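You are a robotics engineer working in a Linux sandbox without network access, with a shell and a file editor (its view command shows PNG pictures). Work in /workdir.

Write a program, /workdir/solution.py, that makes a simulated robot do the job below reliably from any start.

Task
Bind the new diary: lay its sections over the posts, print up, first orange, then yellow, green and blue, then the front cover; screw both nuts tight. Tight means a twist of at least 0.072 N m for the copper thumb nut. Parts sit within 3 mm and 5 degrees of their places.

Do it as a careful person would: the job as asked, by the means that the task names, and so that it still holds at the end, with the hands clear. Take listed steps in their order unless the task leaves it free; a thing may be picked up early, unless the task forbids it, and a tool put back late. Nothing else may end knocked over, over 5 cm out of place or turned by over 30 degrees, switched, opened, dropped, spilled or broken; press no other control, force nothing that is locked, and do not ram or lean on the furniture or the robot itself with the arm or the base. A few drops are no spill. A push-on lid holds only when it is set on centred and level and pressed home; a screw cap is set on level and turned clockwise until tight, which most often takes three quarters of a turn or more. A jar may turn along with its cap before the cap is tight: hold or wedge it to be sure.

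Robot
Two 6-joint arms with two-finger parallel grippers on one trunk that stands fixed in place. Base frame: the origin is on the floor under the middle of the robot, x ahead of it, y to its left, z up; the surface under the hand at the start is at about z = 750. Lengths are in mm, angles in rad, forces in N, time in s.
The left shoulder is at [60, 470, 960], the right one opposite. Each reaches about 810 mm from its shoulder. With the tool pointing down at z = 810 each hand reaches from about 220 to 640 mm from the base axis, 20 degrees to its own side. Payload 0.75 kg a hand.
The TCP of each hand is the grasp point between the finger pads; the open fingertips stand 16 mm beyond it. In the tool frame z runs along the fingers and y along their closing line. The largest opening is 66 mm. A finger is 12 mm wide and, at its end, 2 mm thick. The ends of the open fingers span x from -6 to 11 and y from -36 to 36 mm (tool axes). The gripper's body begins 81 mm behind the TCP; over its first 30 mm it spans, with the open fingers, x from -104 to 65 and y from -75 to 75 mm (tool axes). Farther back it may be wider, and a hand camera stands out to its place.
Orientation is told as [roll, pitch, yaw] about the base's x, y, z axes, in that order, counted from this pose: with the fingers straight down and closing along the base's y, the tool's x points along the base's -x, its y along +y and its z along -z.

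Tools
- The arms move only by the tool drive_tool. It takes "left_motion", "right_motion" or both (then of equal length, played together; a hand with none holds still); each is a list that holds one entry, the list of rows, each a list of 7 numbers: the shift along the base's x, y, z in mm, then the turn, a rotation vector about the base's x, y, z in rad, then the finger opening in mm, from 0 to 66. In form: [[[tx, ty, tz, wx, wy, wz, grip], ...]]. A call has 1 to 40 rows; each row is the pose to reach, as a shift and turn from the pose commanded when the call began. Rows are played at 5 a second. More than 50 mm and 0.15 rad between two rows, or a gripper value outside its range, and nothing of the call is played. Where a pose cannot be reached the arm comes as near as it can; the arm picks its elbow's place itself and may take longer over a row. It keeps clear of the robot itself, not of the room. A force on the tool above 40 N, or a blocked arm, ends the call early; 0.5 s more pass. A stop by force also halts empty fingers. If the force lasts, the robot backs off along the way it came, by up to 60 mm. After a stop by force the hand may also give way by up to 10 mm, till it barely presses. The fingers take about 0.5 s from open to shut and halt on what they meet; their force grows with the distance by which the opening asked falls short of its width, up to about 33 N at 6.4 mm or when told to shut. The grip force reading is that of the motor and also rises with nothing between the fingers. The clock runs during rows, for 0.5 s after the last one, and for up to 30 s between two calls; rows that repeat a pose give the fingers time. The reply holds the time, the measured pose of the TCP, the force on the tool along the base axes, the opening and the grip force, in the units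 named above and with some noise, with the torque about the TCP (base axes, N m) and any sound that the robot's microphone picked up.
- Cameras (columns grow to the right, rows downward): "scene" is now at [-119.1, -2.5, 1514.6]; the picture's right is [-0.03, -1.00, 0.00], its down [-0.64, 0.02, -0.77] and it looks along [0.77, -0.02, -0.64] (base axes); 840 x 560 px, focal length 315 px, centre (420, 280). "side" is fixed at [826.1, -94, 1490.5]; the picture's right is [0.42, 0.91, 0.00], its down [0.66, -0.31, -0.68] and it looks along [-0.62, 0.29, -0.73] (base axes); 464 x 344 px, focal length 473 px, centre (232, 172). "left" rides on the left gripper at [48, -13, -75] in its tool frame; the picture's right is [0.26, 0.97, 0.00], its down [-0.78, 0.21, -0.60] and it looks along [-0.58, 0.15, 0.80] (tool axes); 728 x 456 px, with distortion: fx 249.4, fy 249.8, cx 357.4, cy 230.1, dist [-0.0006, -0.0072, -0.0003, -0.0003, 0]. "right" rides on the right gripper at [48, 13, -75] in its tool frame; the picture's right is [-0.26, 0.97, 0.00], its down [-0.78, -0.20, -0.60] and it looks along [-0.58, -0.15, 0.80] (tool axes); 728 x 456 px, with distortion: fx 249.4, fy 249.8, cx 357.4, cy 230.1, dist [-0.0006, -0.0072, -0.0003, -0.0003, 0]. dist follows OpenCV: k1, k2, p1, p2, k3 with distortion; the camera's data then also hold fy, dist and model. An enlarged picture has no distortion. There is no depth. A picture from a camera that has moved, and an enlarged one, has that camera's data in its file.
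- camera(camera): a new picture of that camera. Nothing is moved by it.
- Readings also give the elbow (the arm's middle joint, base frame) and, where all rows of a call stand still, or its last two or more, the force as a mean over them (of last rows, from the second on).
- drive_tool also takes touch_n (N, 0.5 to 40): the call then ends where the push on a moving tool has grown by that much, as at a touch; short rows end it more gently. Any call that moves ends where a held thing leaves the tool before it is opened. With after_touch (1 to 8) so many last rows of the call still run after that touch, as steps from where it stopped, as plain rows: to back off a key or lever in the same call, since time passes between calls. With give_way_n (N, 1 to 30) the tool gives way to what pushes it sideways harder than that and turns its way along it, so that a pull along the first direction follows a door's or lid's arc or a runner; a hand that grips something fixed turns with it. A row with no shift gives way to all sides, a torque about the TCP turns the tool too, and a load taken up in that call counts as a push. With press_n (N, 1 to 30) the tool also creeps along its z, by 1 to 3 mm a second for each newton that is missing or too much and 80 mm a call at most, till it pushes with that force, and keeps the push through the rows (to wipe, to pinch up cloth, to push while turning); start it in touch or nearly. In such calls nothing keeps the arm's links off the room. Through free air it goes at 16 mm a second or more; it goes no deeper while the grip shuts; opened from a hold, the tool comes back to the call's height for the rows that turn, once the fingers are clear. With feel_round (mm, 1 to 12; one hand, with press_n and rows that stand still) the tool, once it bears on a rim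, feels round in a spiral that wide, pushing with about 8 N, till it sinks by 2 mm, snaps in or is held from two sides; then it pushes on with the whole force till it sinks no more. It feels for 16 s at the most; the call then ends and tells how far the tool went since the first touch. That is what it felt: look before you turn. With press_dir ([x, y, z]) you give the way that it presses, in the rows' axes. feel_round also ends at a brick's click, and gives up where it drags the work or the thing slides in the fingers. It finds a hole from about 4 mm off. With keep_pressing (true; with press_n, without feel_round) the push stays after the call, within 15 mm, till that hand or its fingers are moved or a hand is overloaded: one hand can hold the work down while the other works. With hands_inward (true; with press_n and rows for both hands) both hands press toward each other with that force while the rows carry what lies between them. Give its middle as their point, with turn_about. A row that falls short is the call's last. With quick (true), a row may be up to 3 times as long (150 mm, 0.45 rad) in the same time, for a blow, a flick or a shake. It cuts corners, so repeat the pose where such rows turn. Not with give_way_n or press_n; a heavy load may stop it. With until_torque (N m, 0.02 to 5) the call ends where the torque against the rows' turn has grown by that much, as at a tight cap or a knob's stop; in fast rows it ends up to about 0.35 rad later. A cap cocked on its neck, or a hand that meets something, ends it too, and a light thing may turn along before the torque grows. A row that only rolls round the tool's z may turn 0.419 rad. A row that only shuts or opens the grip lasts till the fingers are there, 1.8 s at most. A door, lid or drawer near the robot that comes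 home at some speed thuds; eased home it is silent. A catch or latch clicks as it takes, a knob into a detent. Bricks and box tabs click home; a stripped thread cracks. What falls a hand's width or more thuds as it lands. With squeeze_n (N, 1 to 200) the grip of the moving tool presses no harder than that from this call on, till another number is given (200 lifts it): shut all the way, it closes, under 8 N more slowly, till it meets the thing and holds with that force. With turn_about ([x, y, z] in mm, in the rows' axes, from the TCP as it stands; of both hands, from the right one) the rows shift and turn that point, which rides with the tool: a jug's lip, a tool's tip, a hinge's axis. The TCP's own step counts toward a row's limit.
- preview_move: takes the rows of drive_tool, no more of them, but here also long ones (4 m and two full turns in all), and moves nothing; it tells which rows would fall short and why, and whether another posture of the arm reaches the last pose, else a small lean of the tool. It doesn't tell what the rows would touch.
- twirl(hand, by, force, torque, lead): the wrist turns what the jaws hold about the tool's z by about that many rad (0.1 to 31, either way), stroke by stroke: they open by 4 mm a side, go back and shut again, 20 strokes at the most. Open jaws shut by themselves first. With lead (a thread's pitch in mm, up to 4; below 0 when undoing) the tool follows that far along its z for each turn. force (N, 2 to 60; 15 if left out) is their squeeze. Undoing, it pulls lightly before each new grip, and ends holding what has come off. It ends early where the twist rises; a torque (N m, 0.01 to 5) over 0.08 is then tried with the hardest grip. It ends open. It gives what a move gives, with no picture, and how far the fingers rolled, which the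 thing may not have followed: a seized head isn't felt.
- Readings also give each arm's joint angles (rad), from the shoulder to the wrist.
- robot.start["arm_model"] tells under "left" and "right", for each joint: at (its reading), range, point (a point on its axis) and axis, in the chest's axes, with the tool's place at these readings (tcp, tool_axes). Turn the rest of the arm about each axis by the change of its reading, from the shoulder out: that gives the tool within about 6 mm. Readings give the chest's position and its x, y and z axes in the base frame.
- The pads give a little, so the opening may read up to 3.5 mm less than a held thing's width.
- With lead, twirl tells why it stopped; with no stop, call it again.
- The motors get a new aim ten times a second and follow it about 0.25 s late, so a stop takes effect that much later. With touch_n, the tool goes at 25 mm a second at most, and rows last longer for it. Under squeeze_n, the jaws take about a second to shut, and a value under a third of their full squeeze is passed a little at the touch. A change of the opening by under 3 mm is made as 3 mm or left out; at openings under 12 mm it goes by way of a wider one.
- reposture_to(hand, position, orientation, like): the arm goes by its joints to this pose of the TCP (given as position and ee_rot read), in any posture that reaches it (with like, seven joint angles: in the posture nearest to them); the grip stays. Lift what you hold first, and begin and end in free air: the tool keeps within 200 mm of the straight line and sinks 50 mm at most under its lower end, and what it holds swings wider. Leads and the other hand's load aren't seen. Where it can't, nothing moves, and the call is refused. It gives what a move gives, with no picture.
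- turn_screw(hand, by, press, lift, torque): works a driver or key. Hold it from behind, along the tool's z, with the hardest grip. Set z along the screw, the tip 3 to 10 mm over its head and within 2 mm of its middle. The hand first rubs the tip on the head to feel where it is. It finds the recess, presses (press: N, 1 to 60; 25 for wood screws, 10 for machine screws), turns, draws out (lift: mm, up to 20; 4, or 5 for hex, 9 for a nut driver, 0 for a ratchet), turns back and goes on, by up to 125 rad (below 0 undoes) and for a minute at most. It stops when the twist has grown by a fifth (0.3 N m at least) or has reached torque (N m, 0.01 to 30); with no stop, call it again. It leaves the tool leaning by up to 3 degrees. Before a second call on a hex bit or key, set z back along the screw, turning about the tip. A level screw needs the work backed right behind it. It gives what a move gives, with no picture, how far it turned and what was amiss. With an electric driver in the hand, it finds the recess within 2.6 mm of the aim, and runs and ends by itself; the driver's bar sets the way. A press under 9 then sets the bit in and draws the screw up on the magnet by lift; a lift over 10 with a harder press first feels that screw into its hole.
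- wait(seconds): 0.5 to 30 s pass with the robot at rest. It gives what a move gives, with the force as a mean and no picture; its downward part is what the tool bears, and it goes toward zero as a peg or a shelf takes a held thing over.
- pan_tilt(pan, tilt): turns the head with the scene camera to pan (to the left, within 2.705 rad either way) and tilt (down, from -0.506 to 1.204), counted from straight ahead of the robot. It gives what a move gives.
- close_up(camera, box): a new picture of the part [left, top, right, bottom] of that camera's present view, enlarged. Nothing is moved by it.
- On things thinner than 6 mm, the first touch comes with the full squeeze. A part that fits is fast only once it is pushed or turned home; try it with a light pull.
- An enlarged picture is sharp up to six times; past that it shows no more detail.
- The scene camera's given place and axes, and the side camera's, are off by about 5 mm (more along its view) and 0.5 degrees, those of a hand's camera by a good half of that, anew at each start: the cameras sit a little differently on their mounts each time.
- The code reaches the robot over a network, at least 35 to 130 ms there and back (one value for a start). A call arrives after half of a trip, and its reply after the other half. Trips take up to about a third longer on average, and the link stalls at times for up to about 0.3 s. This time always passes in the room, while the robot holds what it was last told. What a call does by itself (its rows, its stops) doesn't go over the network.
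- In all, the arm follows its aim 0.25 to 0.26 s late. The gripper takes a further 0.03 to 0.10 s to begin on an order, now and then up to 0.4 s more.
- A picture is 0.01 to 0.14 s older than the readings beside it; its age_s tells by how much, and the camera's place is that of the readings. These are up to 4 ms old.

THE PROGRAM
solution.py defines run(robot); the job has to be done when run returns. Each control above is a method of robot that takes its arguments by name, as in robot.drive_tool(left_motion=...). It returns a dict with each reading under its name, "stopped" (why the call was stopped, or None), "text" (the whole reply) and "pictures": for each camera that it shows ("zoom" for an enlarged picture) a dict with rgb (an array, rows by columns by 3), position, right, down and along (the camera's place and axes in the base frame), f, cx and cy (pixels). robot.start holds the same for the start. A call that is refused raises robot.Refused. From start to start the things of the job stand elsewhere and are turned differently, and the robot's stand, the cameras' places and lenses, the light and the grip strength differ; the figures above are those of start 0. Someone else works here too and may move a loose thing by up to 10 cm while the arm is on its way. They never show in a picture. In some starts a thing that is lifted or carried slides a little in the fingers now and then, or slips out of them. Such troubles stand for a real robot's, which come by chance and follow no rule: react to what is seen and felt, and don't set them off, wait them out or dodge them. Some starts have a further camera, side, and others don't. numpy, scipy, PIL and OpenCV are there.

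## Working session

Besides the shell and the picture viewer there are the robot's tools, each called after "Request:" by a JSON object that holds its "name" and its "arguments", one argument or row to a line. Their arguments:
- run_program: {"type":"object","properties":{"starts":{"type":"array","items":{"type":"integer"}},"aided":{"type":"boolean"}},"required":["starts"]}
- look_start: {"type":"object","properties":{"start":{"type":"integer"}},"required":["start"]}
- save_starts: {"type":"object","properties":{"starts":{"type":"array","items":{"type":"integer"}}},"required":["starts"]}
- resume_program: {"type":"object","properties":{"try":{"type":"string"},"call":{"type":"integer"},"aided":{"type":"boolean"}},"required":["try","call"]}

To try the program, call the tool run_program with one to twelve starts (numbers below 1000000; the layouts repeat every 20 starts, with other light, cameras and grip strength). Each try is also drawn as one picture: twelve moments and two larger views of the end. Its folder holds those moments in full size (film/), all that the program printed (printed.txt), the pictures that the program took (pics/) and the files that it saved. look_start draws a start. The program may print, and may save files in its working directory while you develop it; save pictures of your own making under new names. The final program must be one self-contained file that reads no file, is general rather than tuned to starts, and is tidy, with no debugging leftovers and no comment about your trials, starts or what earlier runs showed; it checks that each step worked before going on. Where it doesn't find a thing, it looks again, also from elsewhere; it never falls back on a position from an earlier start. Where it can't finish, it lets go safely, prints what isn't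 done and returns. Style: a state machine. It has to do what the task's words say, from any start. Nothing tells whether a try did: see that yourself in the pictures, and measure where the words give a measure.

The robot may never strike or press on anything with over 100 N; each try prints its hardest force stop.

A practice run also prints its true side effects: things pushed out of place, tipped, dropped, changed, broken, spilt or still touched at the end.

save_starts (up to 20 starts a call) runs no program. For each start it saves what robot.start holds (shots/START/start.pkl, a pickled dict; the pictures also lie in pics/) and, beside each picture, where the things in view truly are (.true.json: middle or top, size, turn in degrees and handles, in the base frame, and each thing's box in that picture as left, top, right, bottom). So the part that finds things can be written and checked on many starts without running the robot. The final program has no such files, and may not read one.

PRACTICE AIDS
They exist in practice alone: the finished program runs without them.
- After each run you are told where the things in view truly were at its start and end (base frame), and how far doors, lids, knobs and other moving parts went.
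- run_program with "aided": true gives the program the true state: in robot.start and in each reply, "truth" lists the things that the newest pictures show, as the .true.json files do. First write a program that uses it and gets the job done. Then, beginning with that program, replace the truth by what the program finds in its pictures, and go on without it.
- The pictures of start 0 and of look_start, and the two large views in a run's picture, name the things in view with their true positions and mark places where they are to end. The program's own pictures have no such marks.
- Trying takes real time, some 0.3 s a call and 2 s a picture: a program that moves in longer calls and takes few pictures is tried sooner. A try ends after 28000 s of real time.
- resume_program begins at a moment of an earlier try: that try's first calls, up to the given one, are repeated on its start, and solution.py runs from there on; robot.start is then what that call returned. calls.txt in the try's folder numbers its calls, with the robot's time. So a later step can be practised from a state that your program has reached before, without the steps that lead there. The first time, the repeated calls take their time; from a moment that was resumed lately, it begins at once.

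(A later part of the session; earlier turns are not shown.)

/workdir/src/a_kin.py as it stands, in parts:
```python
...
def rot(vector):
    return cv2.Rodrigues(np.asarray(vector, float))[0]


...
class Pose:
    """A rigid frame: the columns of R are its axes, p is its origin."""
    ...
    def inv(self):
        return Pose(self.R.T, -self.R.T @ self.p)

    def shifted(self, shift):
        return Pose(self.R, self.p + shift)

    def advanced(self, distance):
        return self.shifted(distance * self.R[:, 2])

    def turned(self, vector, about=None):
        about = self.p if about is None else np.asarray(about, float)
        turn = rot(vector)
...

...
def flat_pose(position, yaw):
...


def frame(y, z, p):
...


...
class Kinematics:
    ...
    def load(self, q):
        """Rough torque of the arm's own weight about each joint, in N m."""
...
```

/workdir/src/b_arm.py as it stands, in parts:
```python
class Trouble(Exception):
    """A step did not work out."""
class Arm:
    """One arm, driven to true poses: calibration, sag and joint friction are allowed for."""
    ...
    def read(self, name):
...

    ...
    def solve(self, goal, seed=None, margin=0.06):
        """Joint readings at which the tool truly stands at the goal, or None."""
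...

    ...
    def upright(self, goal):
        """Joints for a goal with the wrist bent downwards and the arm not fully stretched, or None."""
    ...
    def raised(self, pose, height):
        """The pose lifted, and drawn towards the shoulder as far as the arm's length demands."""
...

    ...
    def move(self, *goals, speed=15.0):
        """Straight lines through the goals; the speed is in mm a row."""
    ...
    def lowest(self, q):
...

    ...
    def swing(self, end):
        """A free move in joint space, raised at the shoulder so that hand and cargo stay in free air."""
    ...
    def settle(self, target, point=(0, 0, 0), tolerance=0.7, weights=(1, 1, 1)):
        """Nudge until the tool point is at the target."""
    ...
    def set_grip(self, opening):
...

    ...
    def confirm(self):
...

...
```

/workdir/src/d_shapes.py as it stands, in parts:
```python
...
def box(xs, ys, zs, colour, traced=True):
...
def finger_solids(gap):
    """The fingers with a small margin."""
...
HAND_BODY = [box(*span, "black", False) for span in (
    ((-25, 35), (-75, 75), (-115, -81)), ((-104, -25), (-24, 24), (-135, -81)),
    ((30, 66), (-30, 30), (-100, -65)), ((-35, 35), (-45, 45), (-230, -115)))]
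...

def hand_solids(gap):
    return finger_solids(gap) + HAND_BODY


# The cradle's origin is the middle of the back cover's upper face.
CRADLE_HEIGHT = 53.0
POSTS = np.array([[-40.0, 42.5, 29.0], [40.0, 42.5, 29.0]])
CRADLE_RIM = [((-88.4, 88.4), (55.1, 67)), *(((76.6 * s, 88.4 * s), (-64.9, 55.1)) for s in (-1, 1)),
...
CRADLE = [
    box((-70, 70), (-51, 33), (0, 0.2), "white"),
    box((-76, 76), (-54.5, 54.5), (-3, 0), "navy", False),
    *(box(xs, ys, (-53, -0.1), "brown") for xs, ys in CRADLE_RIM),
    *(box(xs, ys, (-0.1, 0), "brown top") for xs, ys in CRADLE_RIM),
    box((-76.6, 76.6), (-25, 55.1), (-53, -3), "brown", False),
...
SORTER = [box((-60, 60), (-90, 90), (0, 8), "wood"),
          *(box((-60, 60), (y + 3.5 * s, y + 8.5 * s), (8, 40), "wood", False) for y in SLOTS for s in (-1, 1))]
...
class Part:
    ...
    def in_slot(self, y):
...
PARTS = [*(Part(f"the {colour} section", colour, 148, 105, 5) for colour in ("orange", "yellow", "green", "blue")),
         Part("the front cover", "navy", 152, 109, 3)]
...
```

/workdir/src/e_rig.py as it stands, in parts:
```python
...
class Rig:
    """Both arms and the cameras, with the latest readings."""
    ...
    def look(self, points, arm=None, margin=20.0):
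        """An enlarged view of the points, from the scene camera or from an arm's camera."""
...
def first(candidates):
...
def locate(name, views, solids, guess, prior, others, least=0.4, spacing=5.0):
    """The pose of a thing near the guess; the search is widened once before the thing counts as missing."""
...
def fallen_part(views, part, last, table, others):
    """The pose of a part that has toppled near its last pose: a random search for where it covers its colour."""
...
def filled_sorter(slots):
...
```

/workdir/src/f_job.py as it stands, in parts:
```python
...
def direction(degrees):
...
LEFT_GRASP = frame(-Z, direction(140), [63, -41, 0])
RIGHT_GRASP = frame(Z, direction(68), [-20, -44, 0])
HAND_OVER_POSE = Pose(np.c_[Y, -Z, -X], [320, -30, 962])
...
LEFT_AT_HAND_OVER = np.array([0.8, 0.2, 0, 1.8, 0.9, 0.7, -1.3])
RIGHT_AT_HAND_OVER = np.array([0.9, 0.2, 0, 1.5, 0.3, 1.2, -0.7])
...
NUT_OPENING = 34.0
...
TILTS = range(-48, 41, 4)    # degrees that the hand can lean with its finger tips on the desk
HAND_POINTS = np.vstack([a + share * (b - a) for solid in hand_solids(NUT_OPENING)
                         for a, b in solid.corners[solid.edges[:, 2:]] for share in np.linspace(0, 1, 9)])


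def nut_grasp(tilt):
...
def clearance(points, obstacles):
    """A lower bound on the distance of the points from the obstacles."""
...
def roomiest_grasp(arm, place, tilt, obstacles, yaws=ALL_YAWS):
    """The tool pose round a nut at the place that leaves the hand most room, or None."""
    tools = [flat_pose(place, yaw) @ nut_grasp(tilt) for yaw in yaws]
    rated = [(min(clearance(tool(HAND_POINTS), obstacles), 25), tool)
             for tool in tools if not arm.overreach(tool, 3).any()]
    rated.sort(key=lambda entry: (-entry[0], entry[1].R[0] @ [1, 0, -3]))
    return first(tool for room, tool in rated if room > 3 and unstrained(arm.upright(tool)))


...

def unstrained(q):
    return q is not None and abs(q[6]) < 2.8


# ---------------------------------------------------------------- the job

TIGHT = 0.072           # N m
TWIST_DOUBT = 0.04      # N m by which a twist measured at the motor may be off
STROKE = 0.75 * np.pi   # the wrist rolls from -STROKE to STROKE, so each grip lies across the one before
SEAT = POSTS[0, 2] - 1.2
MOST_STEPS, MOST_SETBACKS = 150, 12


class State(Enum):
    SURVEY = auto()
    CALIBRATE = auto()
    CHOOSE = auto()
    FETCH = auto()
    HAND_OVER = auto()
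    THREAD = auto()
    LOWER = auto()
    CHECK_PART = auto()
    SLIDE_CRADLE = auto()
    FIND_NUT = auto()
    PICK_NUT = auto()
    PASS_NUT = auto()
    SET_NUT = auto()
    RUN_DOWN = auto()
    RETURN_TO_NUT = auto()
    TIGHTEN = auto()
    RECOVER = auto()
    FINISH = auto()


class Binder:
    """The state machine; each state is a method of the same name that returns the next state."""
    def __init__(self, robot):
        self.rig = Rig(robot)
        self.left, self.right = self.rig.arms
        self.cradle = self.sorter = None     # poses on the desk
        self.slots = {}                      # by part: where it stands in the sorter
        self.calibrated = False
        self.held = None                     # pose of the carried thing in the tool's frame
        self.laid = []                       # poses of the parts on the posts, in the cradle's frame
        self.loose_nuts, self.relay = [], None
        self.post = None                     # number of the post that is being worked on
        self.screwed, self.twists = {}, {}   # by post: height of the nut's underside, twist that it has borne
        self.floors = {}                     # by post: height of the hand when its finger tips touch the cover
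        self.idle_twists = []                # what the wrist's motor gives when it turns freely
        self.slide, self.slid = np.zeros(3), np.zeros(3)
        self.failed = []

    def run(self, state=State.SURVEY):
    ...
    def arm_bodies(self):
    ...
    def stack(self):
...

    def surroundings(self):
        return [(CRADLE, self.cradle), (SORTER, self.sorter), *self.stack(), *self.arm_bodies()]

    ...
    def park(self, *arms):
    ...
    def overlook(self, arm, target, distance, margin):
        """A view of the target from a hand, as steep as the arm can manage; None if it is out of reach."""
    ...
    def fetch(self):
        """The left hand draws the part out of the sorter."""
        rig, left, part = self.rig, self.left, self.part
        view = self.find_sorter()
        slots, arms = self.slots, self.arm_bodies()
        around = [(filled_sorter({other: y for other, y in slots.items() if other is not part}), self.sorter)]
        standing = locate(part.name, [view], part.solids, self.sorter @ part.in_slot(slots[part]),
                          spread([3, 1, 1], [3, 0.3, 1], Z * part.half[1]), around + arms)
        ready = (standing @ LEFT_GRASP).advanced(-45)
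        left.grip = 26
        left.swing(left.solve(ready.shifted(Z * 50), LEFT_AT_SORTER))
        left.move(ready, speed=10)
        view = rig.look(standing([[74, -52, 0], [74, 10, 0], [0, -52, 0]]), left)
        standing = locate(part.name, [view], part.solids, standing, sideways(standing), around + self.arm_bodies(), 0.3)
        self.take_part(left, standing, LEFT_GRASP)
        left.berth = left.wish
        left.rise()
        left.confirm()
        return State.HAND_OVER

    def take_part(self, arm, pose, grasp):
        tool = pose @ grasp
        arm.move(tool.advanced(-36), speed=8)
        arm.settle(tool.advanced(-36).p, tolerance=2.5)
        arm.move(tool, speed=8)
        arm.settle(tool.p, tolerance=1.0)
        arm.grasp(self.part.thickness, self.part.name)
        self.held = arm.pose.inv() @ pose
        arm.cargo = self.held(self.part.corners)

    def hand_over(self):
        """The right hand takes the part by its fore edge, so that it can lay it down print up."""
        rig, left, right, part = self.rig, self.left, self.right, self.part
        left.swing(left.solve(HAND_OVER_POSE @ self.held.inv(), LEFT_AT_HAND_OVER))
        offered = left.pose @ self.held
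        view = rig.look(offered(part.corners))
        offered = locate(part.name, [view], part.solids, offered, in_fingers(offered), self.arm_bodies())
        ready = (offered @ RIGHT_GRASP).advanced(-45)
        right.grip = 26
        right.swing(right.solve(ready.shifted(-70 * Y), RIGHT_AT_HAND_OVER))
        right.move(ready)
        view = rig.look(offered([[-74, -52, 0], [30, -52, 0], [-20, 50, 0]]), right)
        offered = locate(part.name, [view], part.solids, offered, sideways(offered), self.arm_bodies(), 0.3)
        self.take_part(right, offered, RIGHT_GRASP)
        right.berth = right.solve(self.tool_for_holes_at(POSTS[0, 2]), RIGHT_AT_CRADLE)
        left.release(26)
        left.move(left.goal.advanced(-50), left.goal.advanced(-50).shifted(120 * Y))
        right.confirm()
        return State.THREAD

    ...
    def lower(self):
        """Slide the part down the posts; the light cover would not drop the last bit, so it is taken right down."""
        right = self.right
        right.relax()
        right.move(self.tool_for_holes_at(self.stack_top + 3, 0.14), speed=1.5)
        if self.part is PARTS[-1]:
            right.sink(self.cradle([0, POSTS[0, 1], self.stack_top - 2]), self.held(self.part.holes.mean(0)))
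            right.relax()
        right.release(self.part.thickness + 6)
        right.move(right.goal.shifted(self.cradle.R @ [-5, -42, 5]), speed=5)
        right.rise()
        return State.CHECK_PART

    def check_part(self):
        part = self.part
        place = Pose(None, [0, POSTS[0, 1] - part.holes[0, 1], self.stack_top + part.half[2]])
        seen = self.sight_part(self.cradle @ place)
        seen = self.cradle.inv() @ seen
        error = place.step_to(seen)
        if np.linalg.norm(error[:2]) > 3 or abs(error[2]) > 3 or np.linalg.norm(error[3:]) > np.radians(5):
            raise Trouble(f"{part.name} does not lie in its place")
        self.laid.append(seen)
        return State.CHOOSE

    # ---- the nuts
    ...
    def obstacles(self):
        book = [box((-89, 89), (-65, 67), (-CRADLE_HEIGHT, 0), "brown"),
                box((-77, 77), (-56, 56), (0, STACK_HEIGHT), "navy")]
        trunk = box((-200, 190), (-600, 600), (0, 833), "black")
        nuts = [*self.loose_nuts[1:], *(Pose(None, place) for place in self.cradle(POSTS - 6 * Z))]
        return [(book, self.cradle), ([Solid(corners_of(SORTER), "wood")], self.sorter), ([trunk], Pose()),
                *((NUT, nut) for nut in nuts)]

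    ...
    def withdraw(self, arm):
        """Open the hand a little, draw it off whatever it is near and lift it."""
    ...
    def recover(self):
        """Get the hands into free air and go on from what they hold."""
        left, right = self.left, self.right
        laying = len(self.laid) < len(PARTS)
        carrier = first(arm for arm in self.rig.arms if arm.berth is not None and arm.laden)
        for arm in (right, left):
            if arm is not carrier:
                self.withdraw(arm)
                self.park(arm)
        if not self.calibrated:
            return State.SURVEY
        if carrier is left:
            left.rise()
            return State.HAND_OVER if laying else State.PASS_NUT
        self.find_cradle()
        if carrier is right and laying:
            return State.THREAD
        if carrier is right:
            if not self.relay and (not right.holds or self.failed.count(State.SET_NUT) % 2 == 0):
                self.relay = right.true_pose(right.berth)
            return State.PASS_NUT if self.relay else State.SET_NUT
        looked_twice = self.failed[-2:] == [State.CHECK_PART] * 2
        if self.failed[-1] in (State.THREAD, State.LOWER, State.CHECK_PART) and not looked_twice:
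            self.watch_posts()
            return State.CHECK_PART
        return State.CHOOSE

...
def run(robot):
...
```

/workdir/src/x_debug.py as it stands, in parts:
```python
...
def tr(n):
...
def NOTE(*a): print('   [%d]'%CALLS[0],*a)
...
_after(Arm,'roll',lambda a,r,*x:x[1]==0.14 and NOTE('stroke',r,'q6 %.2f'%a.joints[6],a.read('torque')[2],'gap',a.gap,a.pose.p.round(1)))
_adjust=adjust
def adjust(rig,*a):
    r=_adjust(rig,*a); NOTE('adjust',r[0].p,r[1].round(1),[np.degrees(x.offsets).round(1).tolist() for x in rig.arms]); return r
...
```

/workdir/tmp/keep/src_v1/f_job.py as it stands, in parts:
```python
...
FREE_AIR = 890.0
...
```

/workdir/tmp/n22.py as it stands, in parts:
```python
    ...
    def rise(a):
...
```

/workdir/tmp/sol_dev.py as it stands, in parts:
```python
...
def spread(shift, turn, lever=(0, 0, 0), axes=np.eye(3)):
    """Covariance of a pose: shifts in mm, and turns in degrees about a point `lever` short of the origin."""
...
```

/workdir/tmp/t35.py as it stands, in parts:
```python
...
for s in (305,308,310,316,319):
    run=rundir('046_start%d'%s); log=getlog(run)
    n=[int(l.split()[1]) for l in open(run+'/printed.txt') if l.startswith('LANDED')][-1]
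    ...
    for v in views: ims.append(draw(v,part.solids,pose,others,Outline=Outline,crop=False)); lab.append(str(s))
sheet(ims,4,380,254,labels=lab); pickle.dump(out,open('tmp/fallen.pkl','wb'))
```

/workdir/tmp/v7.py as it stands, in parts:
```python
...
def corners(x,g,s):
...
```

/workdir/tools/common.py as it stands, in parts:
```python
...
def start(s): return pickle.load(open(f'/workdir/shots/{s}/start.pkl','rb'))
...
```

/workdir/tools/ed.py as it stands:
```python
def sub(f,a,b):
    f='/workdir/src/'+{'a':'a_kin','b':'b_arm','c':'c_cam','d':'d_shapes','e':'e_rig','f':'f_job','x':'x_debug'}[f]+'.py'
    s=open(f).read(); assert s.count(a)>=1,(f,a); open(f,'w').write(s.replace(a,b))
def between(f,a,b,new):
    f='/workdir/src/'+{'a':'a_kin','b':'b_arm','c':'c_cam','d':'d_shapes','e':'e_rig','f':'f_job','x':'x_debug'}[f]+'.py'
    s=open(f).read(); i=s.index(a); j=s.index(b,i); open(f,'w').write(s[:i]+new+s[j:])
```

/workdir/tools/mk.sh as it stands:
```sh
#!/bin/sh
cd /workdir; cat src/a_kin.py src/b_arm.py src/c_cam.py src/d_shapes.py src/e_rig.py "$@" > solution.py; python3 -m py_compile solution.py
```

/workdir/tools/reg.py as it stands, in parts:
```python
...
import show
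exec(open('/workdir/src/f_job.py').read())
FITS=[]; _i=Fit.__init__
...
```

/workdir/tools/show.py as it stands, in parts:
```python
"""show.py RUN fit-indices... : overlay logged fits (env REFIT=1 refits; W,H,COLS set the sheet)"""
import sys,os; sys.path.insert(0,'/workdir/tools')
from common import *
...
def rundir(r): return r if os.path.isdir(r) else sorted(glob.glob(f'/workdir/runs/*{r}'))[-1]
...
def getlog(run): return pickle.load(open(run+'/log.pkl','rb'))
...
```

View /workdir/tmp/m.png

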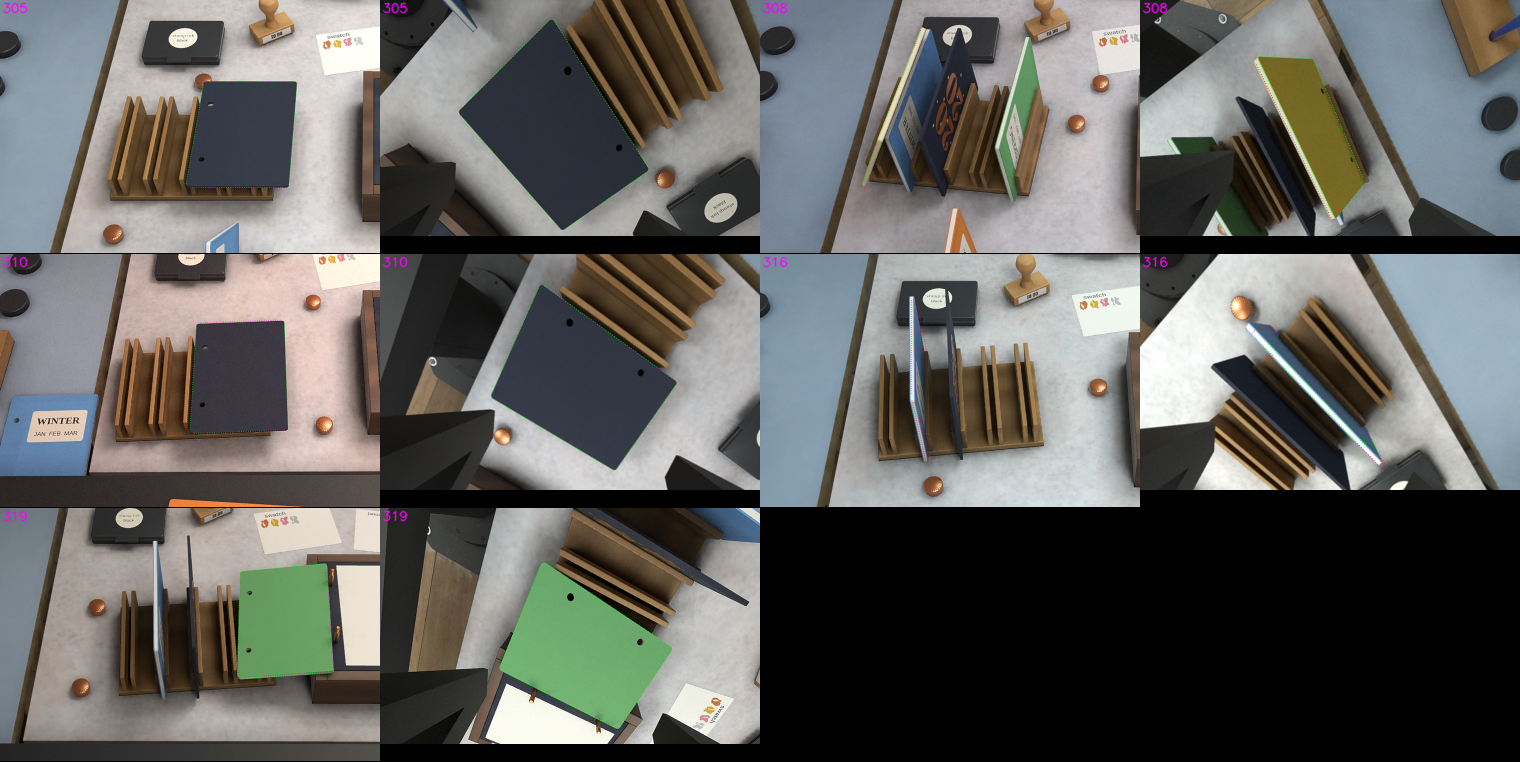

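```bash
cd /workdir && PYTHONPATH=tools python3 - <<'E'
from ed import *
sub('f','''HAND_POINTS = np.vstack([a + share * (b - a) for solid in hand_solids(NUT_OPENING)
                         for a, b in solid.corners[solid.edges[:, 2:]] for share in np.linspace(0, 1, 9)])

''','''

@cache
def hand_points(opening):
    return np.vstack([a + share * (b - a) for solid in hand_solids(opening)
                      for a, b in solid.corners[solid.edges[:, 2:]] for share in np.linspace(0, 1, 9)])

''')
sub('f','tool(HAND_POINTS)','tool(hand_points(NUT_OPENING))')
sub('f','''def unstrained(q):
    return q is not None and abs(q[6]) < 2.8
''','''def unstrained(q):
    return q is not None and abs(q[6]) < 2.8


def offering(arm, grasp):
    """Joints at which the left arm, with this grasp, holds a part out to the right hand; or None."""
    return arm.solve(HAND_OVER_POSE @ grasp, LEFT_AT_HAND_OVER + np.pi * (grasp.R[2, 1] > 0) * np.eye(7)[6])


def edge_grasp(arm, part, pose, obstacles):
    """How the left hand can take a toppled part by its head edge: grasp, tool pose and opening; or None.

    Where the part lies too low for a square grasp, the fingers come at a slant, and it rights itself when lifted.
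    """
    grasps = [frame(side * Z, direction(angle), [part.half[0] - 9, y, 0])
              for angle in (160, 140, 180, 200) for y in sorted(range(-42, 43, 7), key=abs) for side in (-1, 1)]
    for slant in np.radians(sorted(range(-56, 57, 8), key=abs)):
        opening = 16 + 22 * np.tan(abs(slant))
        tools = [pose @ grasp @ Pose(rot(X * slant)) for grasp in grasps]
        rooms = np.array([min(clearance(tool(hand_points(opening)), obstacles), 6) for tool in tools])
        for index in np.argsort(-rooms, kind="stable")[:np.sum(rooms > 2)]:
            tool, grasp = tools[index], grasps[index]
            way = (tool, tool.advanced(-45), tool.advanced(-45).shifted(130 * Z), tool.shifted(200 * Z))
            if all(unstrained(arm.upright(step)) for step in way) and offering(arm, grasp) is not None:
                return grasp, tool, opening
    return None
''')
sub('f','''        left.swing(left.solve(HAND_OVER_POSE @ self.held.inv(), LEFT_AT_HAND_OVER))
''','''        left.swing(offering(left, self.held.inv()))
''')
sub('f','''    FETCH = auto()
''','''    FETCH = auto()
    RETRIEVE = auto()
''')
sub('f','''    def take_part(self, arm, pose, grasp):
        tool = pose @ grasp
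        arm.move(tool.advanced(-36), speed=8)
        arm.settle(tool.advanced(-36).p, tolerance=2.5)
        arm.move(tool, speed=8)
        arm.settle(tool.p, tolerance=1.0)
''','''    def retrieve(self):
        """The left hand takes up a part that has slipped and toppled."""
        left, part = self.left, self.part
        last = self.lost_at or self.sorter @ part.in_slot(self.slots[part])
        middle = np.r_[last.p[:2], self.table + 50]
        self.park(self.right, left)
        views = [view for view in (self.rig.look(middle, None, 190), self.overlook(left, middle, 330, 190)) if view]
        things = [self.rest_of_sorter(), (CRADLE, self.cradle), *self.stack()]
        pose = fallen_part(views, part, last, self.table, things + self.arm_bodies())
        plan = edge_grasp(left, part, pose, [*things, (TRUNK, Pose()), (DESK_TOP, Pose(None, self.table * Z))])
        if not plan:
            raise Trouble(f"the left hand cannot get at {part.name}")
        grasp, tool, left.grip = plan
        left.swing(left.upright(tool.advanced(-45).shifted(130 * Z)))
        left.move(tool.advanced(-45), speed=10)
        self.close_in(left, tool)
        with suppress(Trouble):    # it sits right only when it has been lifted
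            left.grasp(part.thickness, part.name)
        self.held, left.cargo, left.berth = grasp.inv(), grasp.inv()(part.corners), left.wish
        left.rise()
        left.confirm()
        return State.HAND_OVER

    def close_in(self, arm, tool):
        arm.move(tool.advanced(-36), speed=8)
        arm.settle(tool.advanced(-36).p, tolerance=2.5)
        arm.move(tool, speed=8)
        arm.settle(tool.p, tolerance=1.0)

    def take_part(self, arm, pose, grasp):
        self.close_in(arm, pose @ grasp)
''')
sub('f','''        slots, arms = self.slots, self.arm_bodies()
        around = [(filled_sorter({other: y for other, y in slots.items() if other is not part}), self.sorter)]
        standing = locate(part.name, [view], part.solids, self.sorter @ part.in_slot(slots[part]),
                          spread([3, 1, 1], [3, 0.3, 1], Z * part.half[1]), around + arms)
''','''        around = [self.rest_of_sorter()]
        standing = locate(part.name, [view], part.solids, self.sorter @ part.in_slot(self.slots[part]),
                          spread([3, 1, 1], [3, 0.3, 1], Z * part.half[1]), around + self.arm_bodies())
''')
sub('f','''    def surroundings(self):''','''    def rest_of_sorter(self):
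        return filled_sorter({part: self.slots[part] for part in PARTS[len(self.laid) + 1:]}), self.sorter

    def surroundings(self):''')
sub('f','''        trunk = box((-200, 190), (-600, 600), (0, 833), "black")
''','')
sub('f','([trunk], Pose())','(TRUNK, Pose())')
sub('d','''def hand_solids(gap):
    return finger_solids(gap) + HAND_BODY

''','''def hand_solids(gap):
    return finger_solids(gap) + HAND_BODY


TRUNK = [box((-200, 190), (-600, 600), (0, 833), "black")]
DESK_TOP = [box((0, 900), (-900, 900), (-100, 0), "white")]
''')
sub('f','''        self.laid = []    ''','''        self.lost_at = None                  # pose at which the present part slipped out of a hand
        self.laid = []    ''')
sub('f','''        self.laid.append(seen)
''','''        self.laid.append(seen)
        self.lost_at = None
''')
sub('f','''            if arm is not carrier:
                self.withdraw(arm)
''','''            if arm is not carrier:
                self.lost_at = arm.pose @ self.held if len(arm.cargo) else self.lost_at
                self.withdraw(arm)
''')
sub('f','''            return State.CHECK_PART
        return State.CHOOSE

    def finish''','''            return State.CHECK_PART
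        if self.slots and self.failed[-1] is State.FETCH and self.failed.count(State.FETCH) % 2 == 0:
            return State.RETRIEVE
        return State.CHOOSE

    def finish''')
sub('x','''_adjust=adjust
''','''_eg=edge_grasp
def edge_grasp(arm,part,pose,ob):
    r=_eg(arm,part,pose,ob); NOTE('edge_grasp',pose.p.round(0),pose.R[:,2].round(2),tr(part.name.split()[1]) or '',r and (r[0].p,r[0].R[:,2],r[0].R[2,1],r[1].R[:,2],r[2])); return r
_adjust=adjust
''')
E
cat > tmp/t36.py <<'E'
import sys,re,time,types; sys.path.insert(0,'/workdir/tools')
from show import *
exec(open('/workdir/src/f_job.py').read())
F=pickle.load(open('tmp/fallen.pkl','rb'))
rig=Rig(types.SimpleNamespace(start=start(0)))
for s,R,p in F+[(203,None,None)]:
    if s==203: rel=Pose(np.diag([-1.,-1,1]),[-11,65,41.5]); k=4
    else:
        log=getlog(rundir('046_start%d'%s)); J=log['snaps'][max(log['snaps'])][1][0]; k=len(J['laid']); rel=Pose(*J['sorter'][1:]).inv()@Pose(R,p)
    slots=dict(zip(PARTS,(-38,76,-76,38,0))); row=[]
    for (x,y,yaw,cx,cy) in ((455,10,0,455,-247),(455,210,0,455,-47),(373,227,5,405,-47),(351,116,-6,355,-147),(314,105,-2,305,-147),(343,54,5,355,-147),(407,109,-3,405,-147)):
        so=flat_pose([x,y,750],yaw); t=time.time()
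        ob=[(filled_sorter({q:slots[q] for q in PARTS[k+1:]}),so),(CRADLE,flat_pose([cx,cy,803],0)),(TRUNK,Pose()),(DESK_TOP,Pose(None,750*Z))]
        r=edge_grasp(rig.left,PARTS[k],so@rel,ob)
        row.append('none %.0fs'%(time.time()-t) if not r else 'y%d a%.0f s%d sl%.0f %.0fs'%(r[0].p[1],np.degrees(np.arctan2(r[0].R[1,2],r[0].R[0,2]))%360,r[0].R[2,1],np.degrees(np.arctan((r[2]-16)/22)),time.time()-t))
    print(s,' | '.join(row))
E
timeout 550 python3 tmp/t36.py
```

```text
305 y-42 a200 s-1 sl32 3s | y-42 a140 s-1 sl32 3s | y-42 a140 s-1 sl40 4s | none 5s | none 5s | none 5s | y-42 a180 s-1 sl40 5s
308 y28 a140 s-1 sl0 0s | y28 a140 s-1 sl0 0s | y-42 a140 s1 sl0 0s | y-42 a140 s1 sl0 0s | y-42 a140 s1 sl0 0s | y-42 a140 s1 sl0 0s | y28 a140 s-1 sl0 0s
310 y35 a160 s-1 sl32 4s | y-42 a140 s-1 sl32 4s | y-35 a140 s-1 sl40 4s | none 5s | none 5s | none 5s | y35 a140 s-1 sl32 3s
316 y-7 a160 s-1 sl0 0s | y-21 a160 s1 sl0 0s | y-21 a140 s-1 sl0 0s | y-35 a140 s-1 sl0 0s | y-42 a140 s-1 sl0 0s | y-42 a140 s-1 sl0 0s | y-7 a160 s-1 sl0 0s
319 y-42 a200 s-1 sl24 3s | y-35 a140 s1 sl16 2s | y-28 a140 s1 sl48 5s | none 6s | none 6s | none 6s | y-7 a160 s1 sl32 3s
203 y0 a140 s-1 sl24 2s | y0 a140 s-1 sl24 2s | none 5s | none 5s | none 5s | none 5s | y-42 a160 s1 sl40 7s
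```

```bash
cd /workdir && PYTHONPATH=tools python3 - <<'E'
from ed import *
between('f','def offering(arm, grasp):','def edge_grasp','''def offering(arm, grasp):
    """Joints at which the left arm, with this grasp, holds a part out to the right hand; or None."""
    seed = np.r_[LEFT_AT_HAND_OVER[:6], LEFT_AT_HAND_OVER[6] + np.pi * (grasp.R[2, 1] > 0)]
    postures = (arm.solve(HAND_OVER_POSE.shifted(lift * Z) @ grasp, seed) for lift in (0, 30, 60))
    return first(q for q in postures if q is not None and arm.lowest(q) > FREE_AIR)


''')
sub('f','''              for angle in (160, 140, 180, 200) for y in sorted(range(-42, 43, 7), key=abs) for side in (-1, 1)]
''','''              for angle in (155, 140, 170, 125, 185, 110, 200) for y in sorted(range(-42, 43, 7), key=abs) for side in (-1, 1)]
    grasps = [grasp for grasp in grasps if offering(arm, grasp) is not None
              and clearance(grasp(hand_points(26)), [(hand_solids(26), RIGHT_GRASP)]) > 25]
''')
sub('f',''' for step in way) and offering(arm, grasp) is not None:''',''' for step in way):''')
E
cat > tmp/t37.py <<'E'
import sys,re,time,types; sys.path.insert(0,'/workdir/tools')
from show import *
exec(open('/workdir/src/f_job.py').read())
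rig=Rig(types.SimpleNamespace(start=start(0))); L=rig.left; print(L.kin.low,L.kin.high)
print('std',clearance(LEFT_GRASP(hand_points(26)), [(hand_solids(26), RIGHT_GRASP)]),L.lowest(offering(L,LEFT_GRASP)))
for a in (95,110,125,140,155):
    print(a,[[round(clearance(frame(s*Z,direction(a),[65,-42,0])(hand_points(26)),[(hand_solids(26),RIGHT_GRASP.advanced(d))])) for d in (0,-45)] for s in (-1,1)])
for lift in (0,30,60,90):
    r=(HAND_OVER_POSE.shifted(lift*Z)@RIGHT_GRASP).advanced(-45); print(lift,rig.right.solve(r.shifted(-70*Y),RIGHT_AT_HAND_OVER),rig.right.solve(r,RIGHT_AT_HAND_OVER))
so=flat_pose([345,110,750],0); ob=[(SORTER,so),(TRUNK,Pose()),(DESK_TOP,Pose(None,750*Z))]
for rel in (Pose(np.diag([-1.,-1,1]),[0,60,41.5]),Pose(np.diag([-1.,1,-1]),[0,-58,41.5])):
  for a in (80,95,110,125,140,170,200,230):
    row=''
    for sl in range(-64,65,8):
        best='.'
        for y in (-42,-21,0,21,42):
          for s in (-1,1):
            tool=so@rel@frame(s*Z,direction(a),[67,y,0])@Pose(rot(X*np.radians(sl*s)))
            if clearance(tool(hand_points(16+22*np.tan(abs(np.radians(sl))))),ob)>2:
                ok=[unstrained(L.upright(t)) for t in (tool,tool.advanced(-45),tool.advanced(-45).shifted(130*Z),tool.shifted(200*Z))]
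                best=max(best,str(ok.index(False) if False in ok else 4))
        row+=best
    print(a,row)
E
timeout 550 python3 tmp/t37.py
```

```text
[-3.05 -1.82  0.    0.03 -3.05 -1.83 -3.05] [3.05 1.22 0.   3.11 3.05 2.2  3.05]
std 16.7302505537085 983.6450791732495
95 [[-19, -8], [-4, 15]]
110 [[-19, -10], [-4, 40]]
125 [[-15, 14], [12, 50]]
140 [[19, 32], [28, 66]]
155 [[50, 52], [45, 72]]
0 [ 0.78  0.03  0.    1.63  0.29  1.22 -0.85] [ 0.9   0.2   0.    1.4   0.25  1.24 -0.71]
30 [ 0.78  0.02  0.    1.53  0.28  1.32 -0.82] [ 0.9   0.21  0.    1.29  0.24  1.34 -0.69]
60 [ 0.78  0.03  0.    1.42  0.27  1.42 -0.79] [ 0.9   0.22  0.    1.17  0.24  1.45 -0.66]
90 [ 0.78  0.05  0.    1.3   0.27  1.52 -0.77] [ 0.9   0.25  0.    1.03  0.23  1.56 -0.64]
80 ...........444444
95 ...........444444
110 ..............444
125 ................0
140 .................
170 .................
200 .................
230 ................4
80 200000...........
95 110000...........
110 440..............
125 .................
140 .................
170 .................
200 .................
230 4................
```

```bash
cd /workdir && PYTHONPATH=tools python3 - <<'E'
from ed import *
between('f','def edge_grasp','# ---------------------------------------------------------------- the job','''def edge_grasp(rig, part, pose, obstacles):
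    """How a toppled part can be taken by an edge: arm, grasp, tool pose and opening; or None.

    Where the part lies too low for a square grasp, the fingers come at a slant, and it rights itself when lifted.
    """
    at_head = [frame(side * Z, direction(angle), [part.half[0] - 9, y, 0])
               for angle in (155, 140, 170, 125, 185) for y in range(-42, 43, 7) for side in (-1, 1)]
    grasps = [(rig.left, grasp) for grasp in at_head if offering(rig.left, grasp) is not None
              and clearance(grasp(hand_points(26)), [(hand_solids(26), RIGHT_GRASP)]) > 14]
    grasps.append((rig.right, RIGHT_GRASP))
    for slant in np.radians(sorted(range(-56, 57, 8), key=abs)):
        opening = 16 + 22 * np.tan(abs(slant))
        tools = [pose @ grasp @ Pose(rot(X * slant)) for _, grasp in grasps]
        rooms = np.array([min(clearance(tool(hand_points(opening)), obstacles), 6) for tool in tools])
        for index in np.argsort(-rooms, kind="stable")[:np.sum(rooms > 2)]:
            (arm, grasp), tool = grasps[index], tools[index]
            way = (tool, tool.advanced(-45), arm.raised(tool.advanced(-45), 130), arm.raised(tool, 200))
            if all(arm.upright(step) is not None for step in way):
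                return arm, grasp, tool, opening
    return None


''')
between('f','    def retrieve(self):','    def close_in','''    def retrieve(self):
        """Take up a part that has slipped and toppled."""
        rig, part = self.rig, self.part
        last = self.lost_at or self.sorter @ part.in_slot(self.slots[part])
        middle = np.r_[last.p[:2], self.table + 50]
        self.park(self.right, self.left)
        views = [view for view in (rig.look(middle, None, 190), self.overlook(self.left, middle, 330, 190)) if view]
        things = [self.rest_of_sorter(), (CRADLE, self.cradle), *self.stack()]
        pose = fallen_part(views, part, last, self.table, things + self.arm_bodies())
        plan = edge_grasp(rig, part, pose, [*things, (TRUNK, Pose()), (DESK_TOP, Pose(None, self.table * Z))])
        if not plan:
            raise Trouble(f"no hand can get at {part.name}")
        arm, grasp, tool, opening = plan
        self.park(self.left if arm is self.right else self.right)
        arm.grip = opening
        arm.swing(arm.solve(arm.raised(tool.advanced(-45), 130), arm.upright(tool)))
        arm.move(tool.advanced(-45), speed=10)
        self.close_in(arm, tool)
        with suppress(Trouble):    # it sits right only when it has been lifted
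            arm.grasp(part.thickness, part.name)
        self.held, arm.cargo, arm.berth = grasp.inv(), grasp.inv()(part.corners), arm.wish
        arm.rise()
        arm.confirm()
        return State.HAND_OVER if arm is self.left else State.THREAD

''')
sub('x',"r and (r[0].p,r[0].R[:,2],r[0].R[2,1],r[1].R[:,2],r[2])","r and (r[0].side,r[1].p,r[1].R[:,2],r[1].R[2,1],r[2].R[:,2],'slant %.0f'%np.degrees(np.arctan((r[3]-16)/22)))")
E
sed -i 's/r=edge_grasp(rig.left,PARTS\[k\],so@rel,ob)/r=edge_grasp(rig,PARTS[k],so@rel,ob); r=r and r[1:]/' tmp/t36.py; timeout 550 python3 tmp/t36.py; cat tools/snap.py
```

```text
305 y-42 a185 s-1 sl32 5s | y-42 a155 s1 sl24 3s | y-42 a140 s-1 sl40 5s | none 7s | none 7s | none 7s | y-42 a155 s1 sl40 5s
308 y21 a155 s-1 sl0 1s | y21 a155 s-1 sl0 1s | y-42 a140 s1 sl0 1s | y-42 a140 s1 sl0 1s | y-42 a140 s1 sl0 1s | y-42 a140 s1 sl0 1s | y28 a140 s-1 sl0 1s
310 y-42 a185 s-1 sl32 4s | y-42 a170 s1 sl32 4s | y35 a125 s-1 sl32 4s | none 7s | none 7s | none 7s | y35 a140 s-1 sl32 4s
316 y-42 a155 s-1 sl0 1s | y-42 a155 s-1 sl0 1s | y-42 a140 s-1 sl0 1s | y-42 a140 s-1 sl0 1s | y-42 a140 s-1 sl0 1s | y-42 a140 s-1 sl0 1s | y-42 a155 s-1 sl0 1s
319 y-21 a185 s1 sl24 4s | y-35 a140 s1 sl16 3s | y-44 a68 s1 sl40 5s | y-44 a68 s1 sl56 7s | none 8s | y21 a125 s1 sl56 7s | y-7 a155 s1 sl32 4s
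203 y-42 a140 s-1 sl24 3s | y28 a125 s-1 sl24 3s | y21 a125 s1 sl56 7s | y-14 a125 s1 sl48 6s | none 7s | none 7s | y28 a125 s-1 sl24 3s
"""snap.py RUN CALL : write tmp/snap.py holding the job state at that call"""
import sys,glob,pickle,zlib,base64
run=sorted(glob.glob(f'/workdir/runs/*{sys.argv[1]}'))[-1]; S=pickle.load(open(run+'/log.pkl','rb'))['snaps']
if len(sys.argv)<3: print({k:v[0] for k,v in S.items()})
else:
    n=int(sys.argv[2]); open('/workdir/tmp/snap.py','w').write('\nSNAP=%r\n'%base64.b64encode(zlib.compress(pickle.dumps((n,S[n]))))); print(run,n,S[n][0])
```

```bash
cd /workdir && cat > tmp/n23.py <<'E'

def _run(robot):
    job=Binder(robot); rnd=np.random.default_rng(int(abs(job.right.read('position')[0])*10)); done=set(); orig=Arm.rise
    def rise(a):
        k=len(job.laid)
        if a is not job.left or k>4 or k in done or not len(a.cargo): return orig(a)
        done.add(k)
        if k<4 and rnd.random()<0.5: return orig(a)
        s={1:-1,2:1}.get(k,rnd.choice([-1,1])); start=a.goal; print('DROP',job.part.name,s)
        a.move(a.raised(start,40),speed=5); a.move(a.raised(start,60).shifted(Y*s*6).turned(-X*s*0.06).shifted(Y*s*5)); a.set_grip(16)
        raise Trouble('dropped')
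    Arm.rise=rise; job.run()
E
tools/mk.sh src/f_job.py src/x_debug.py tmp/n23.py
```

```text
(no output)
```

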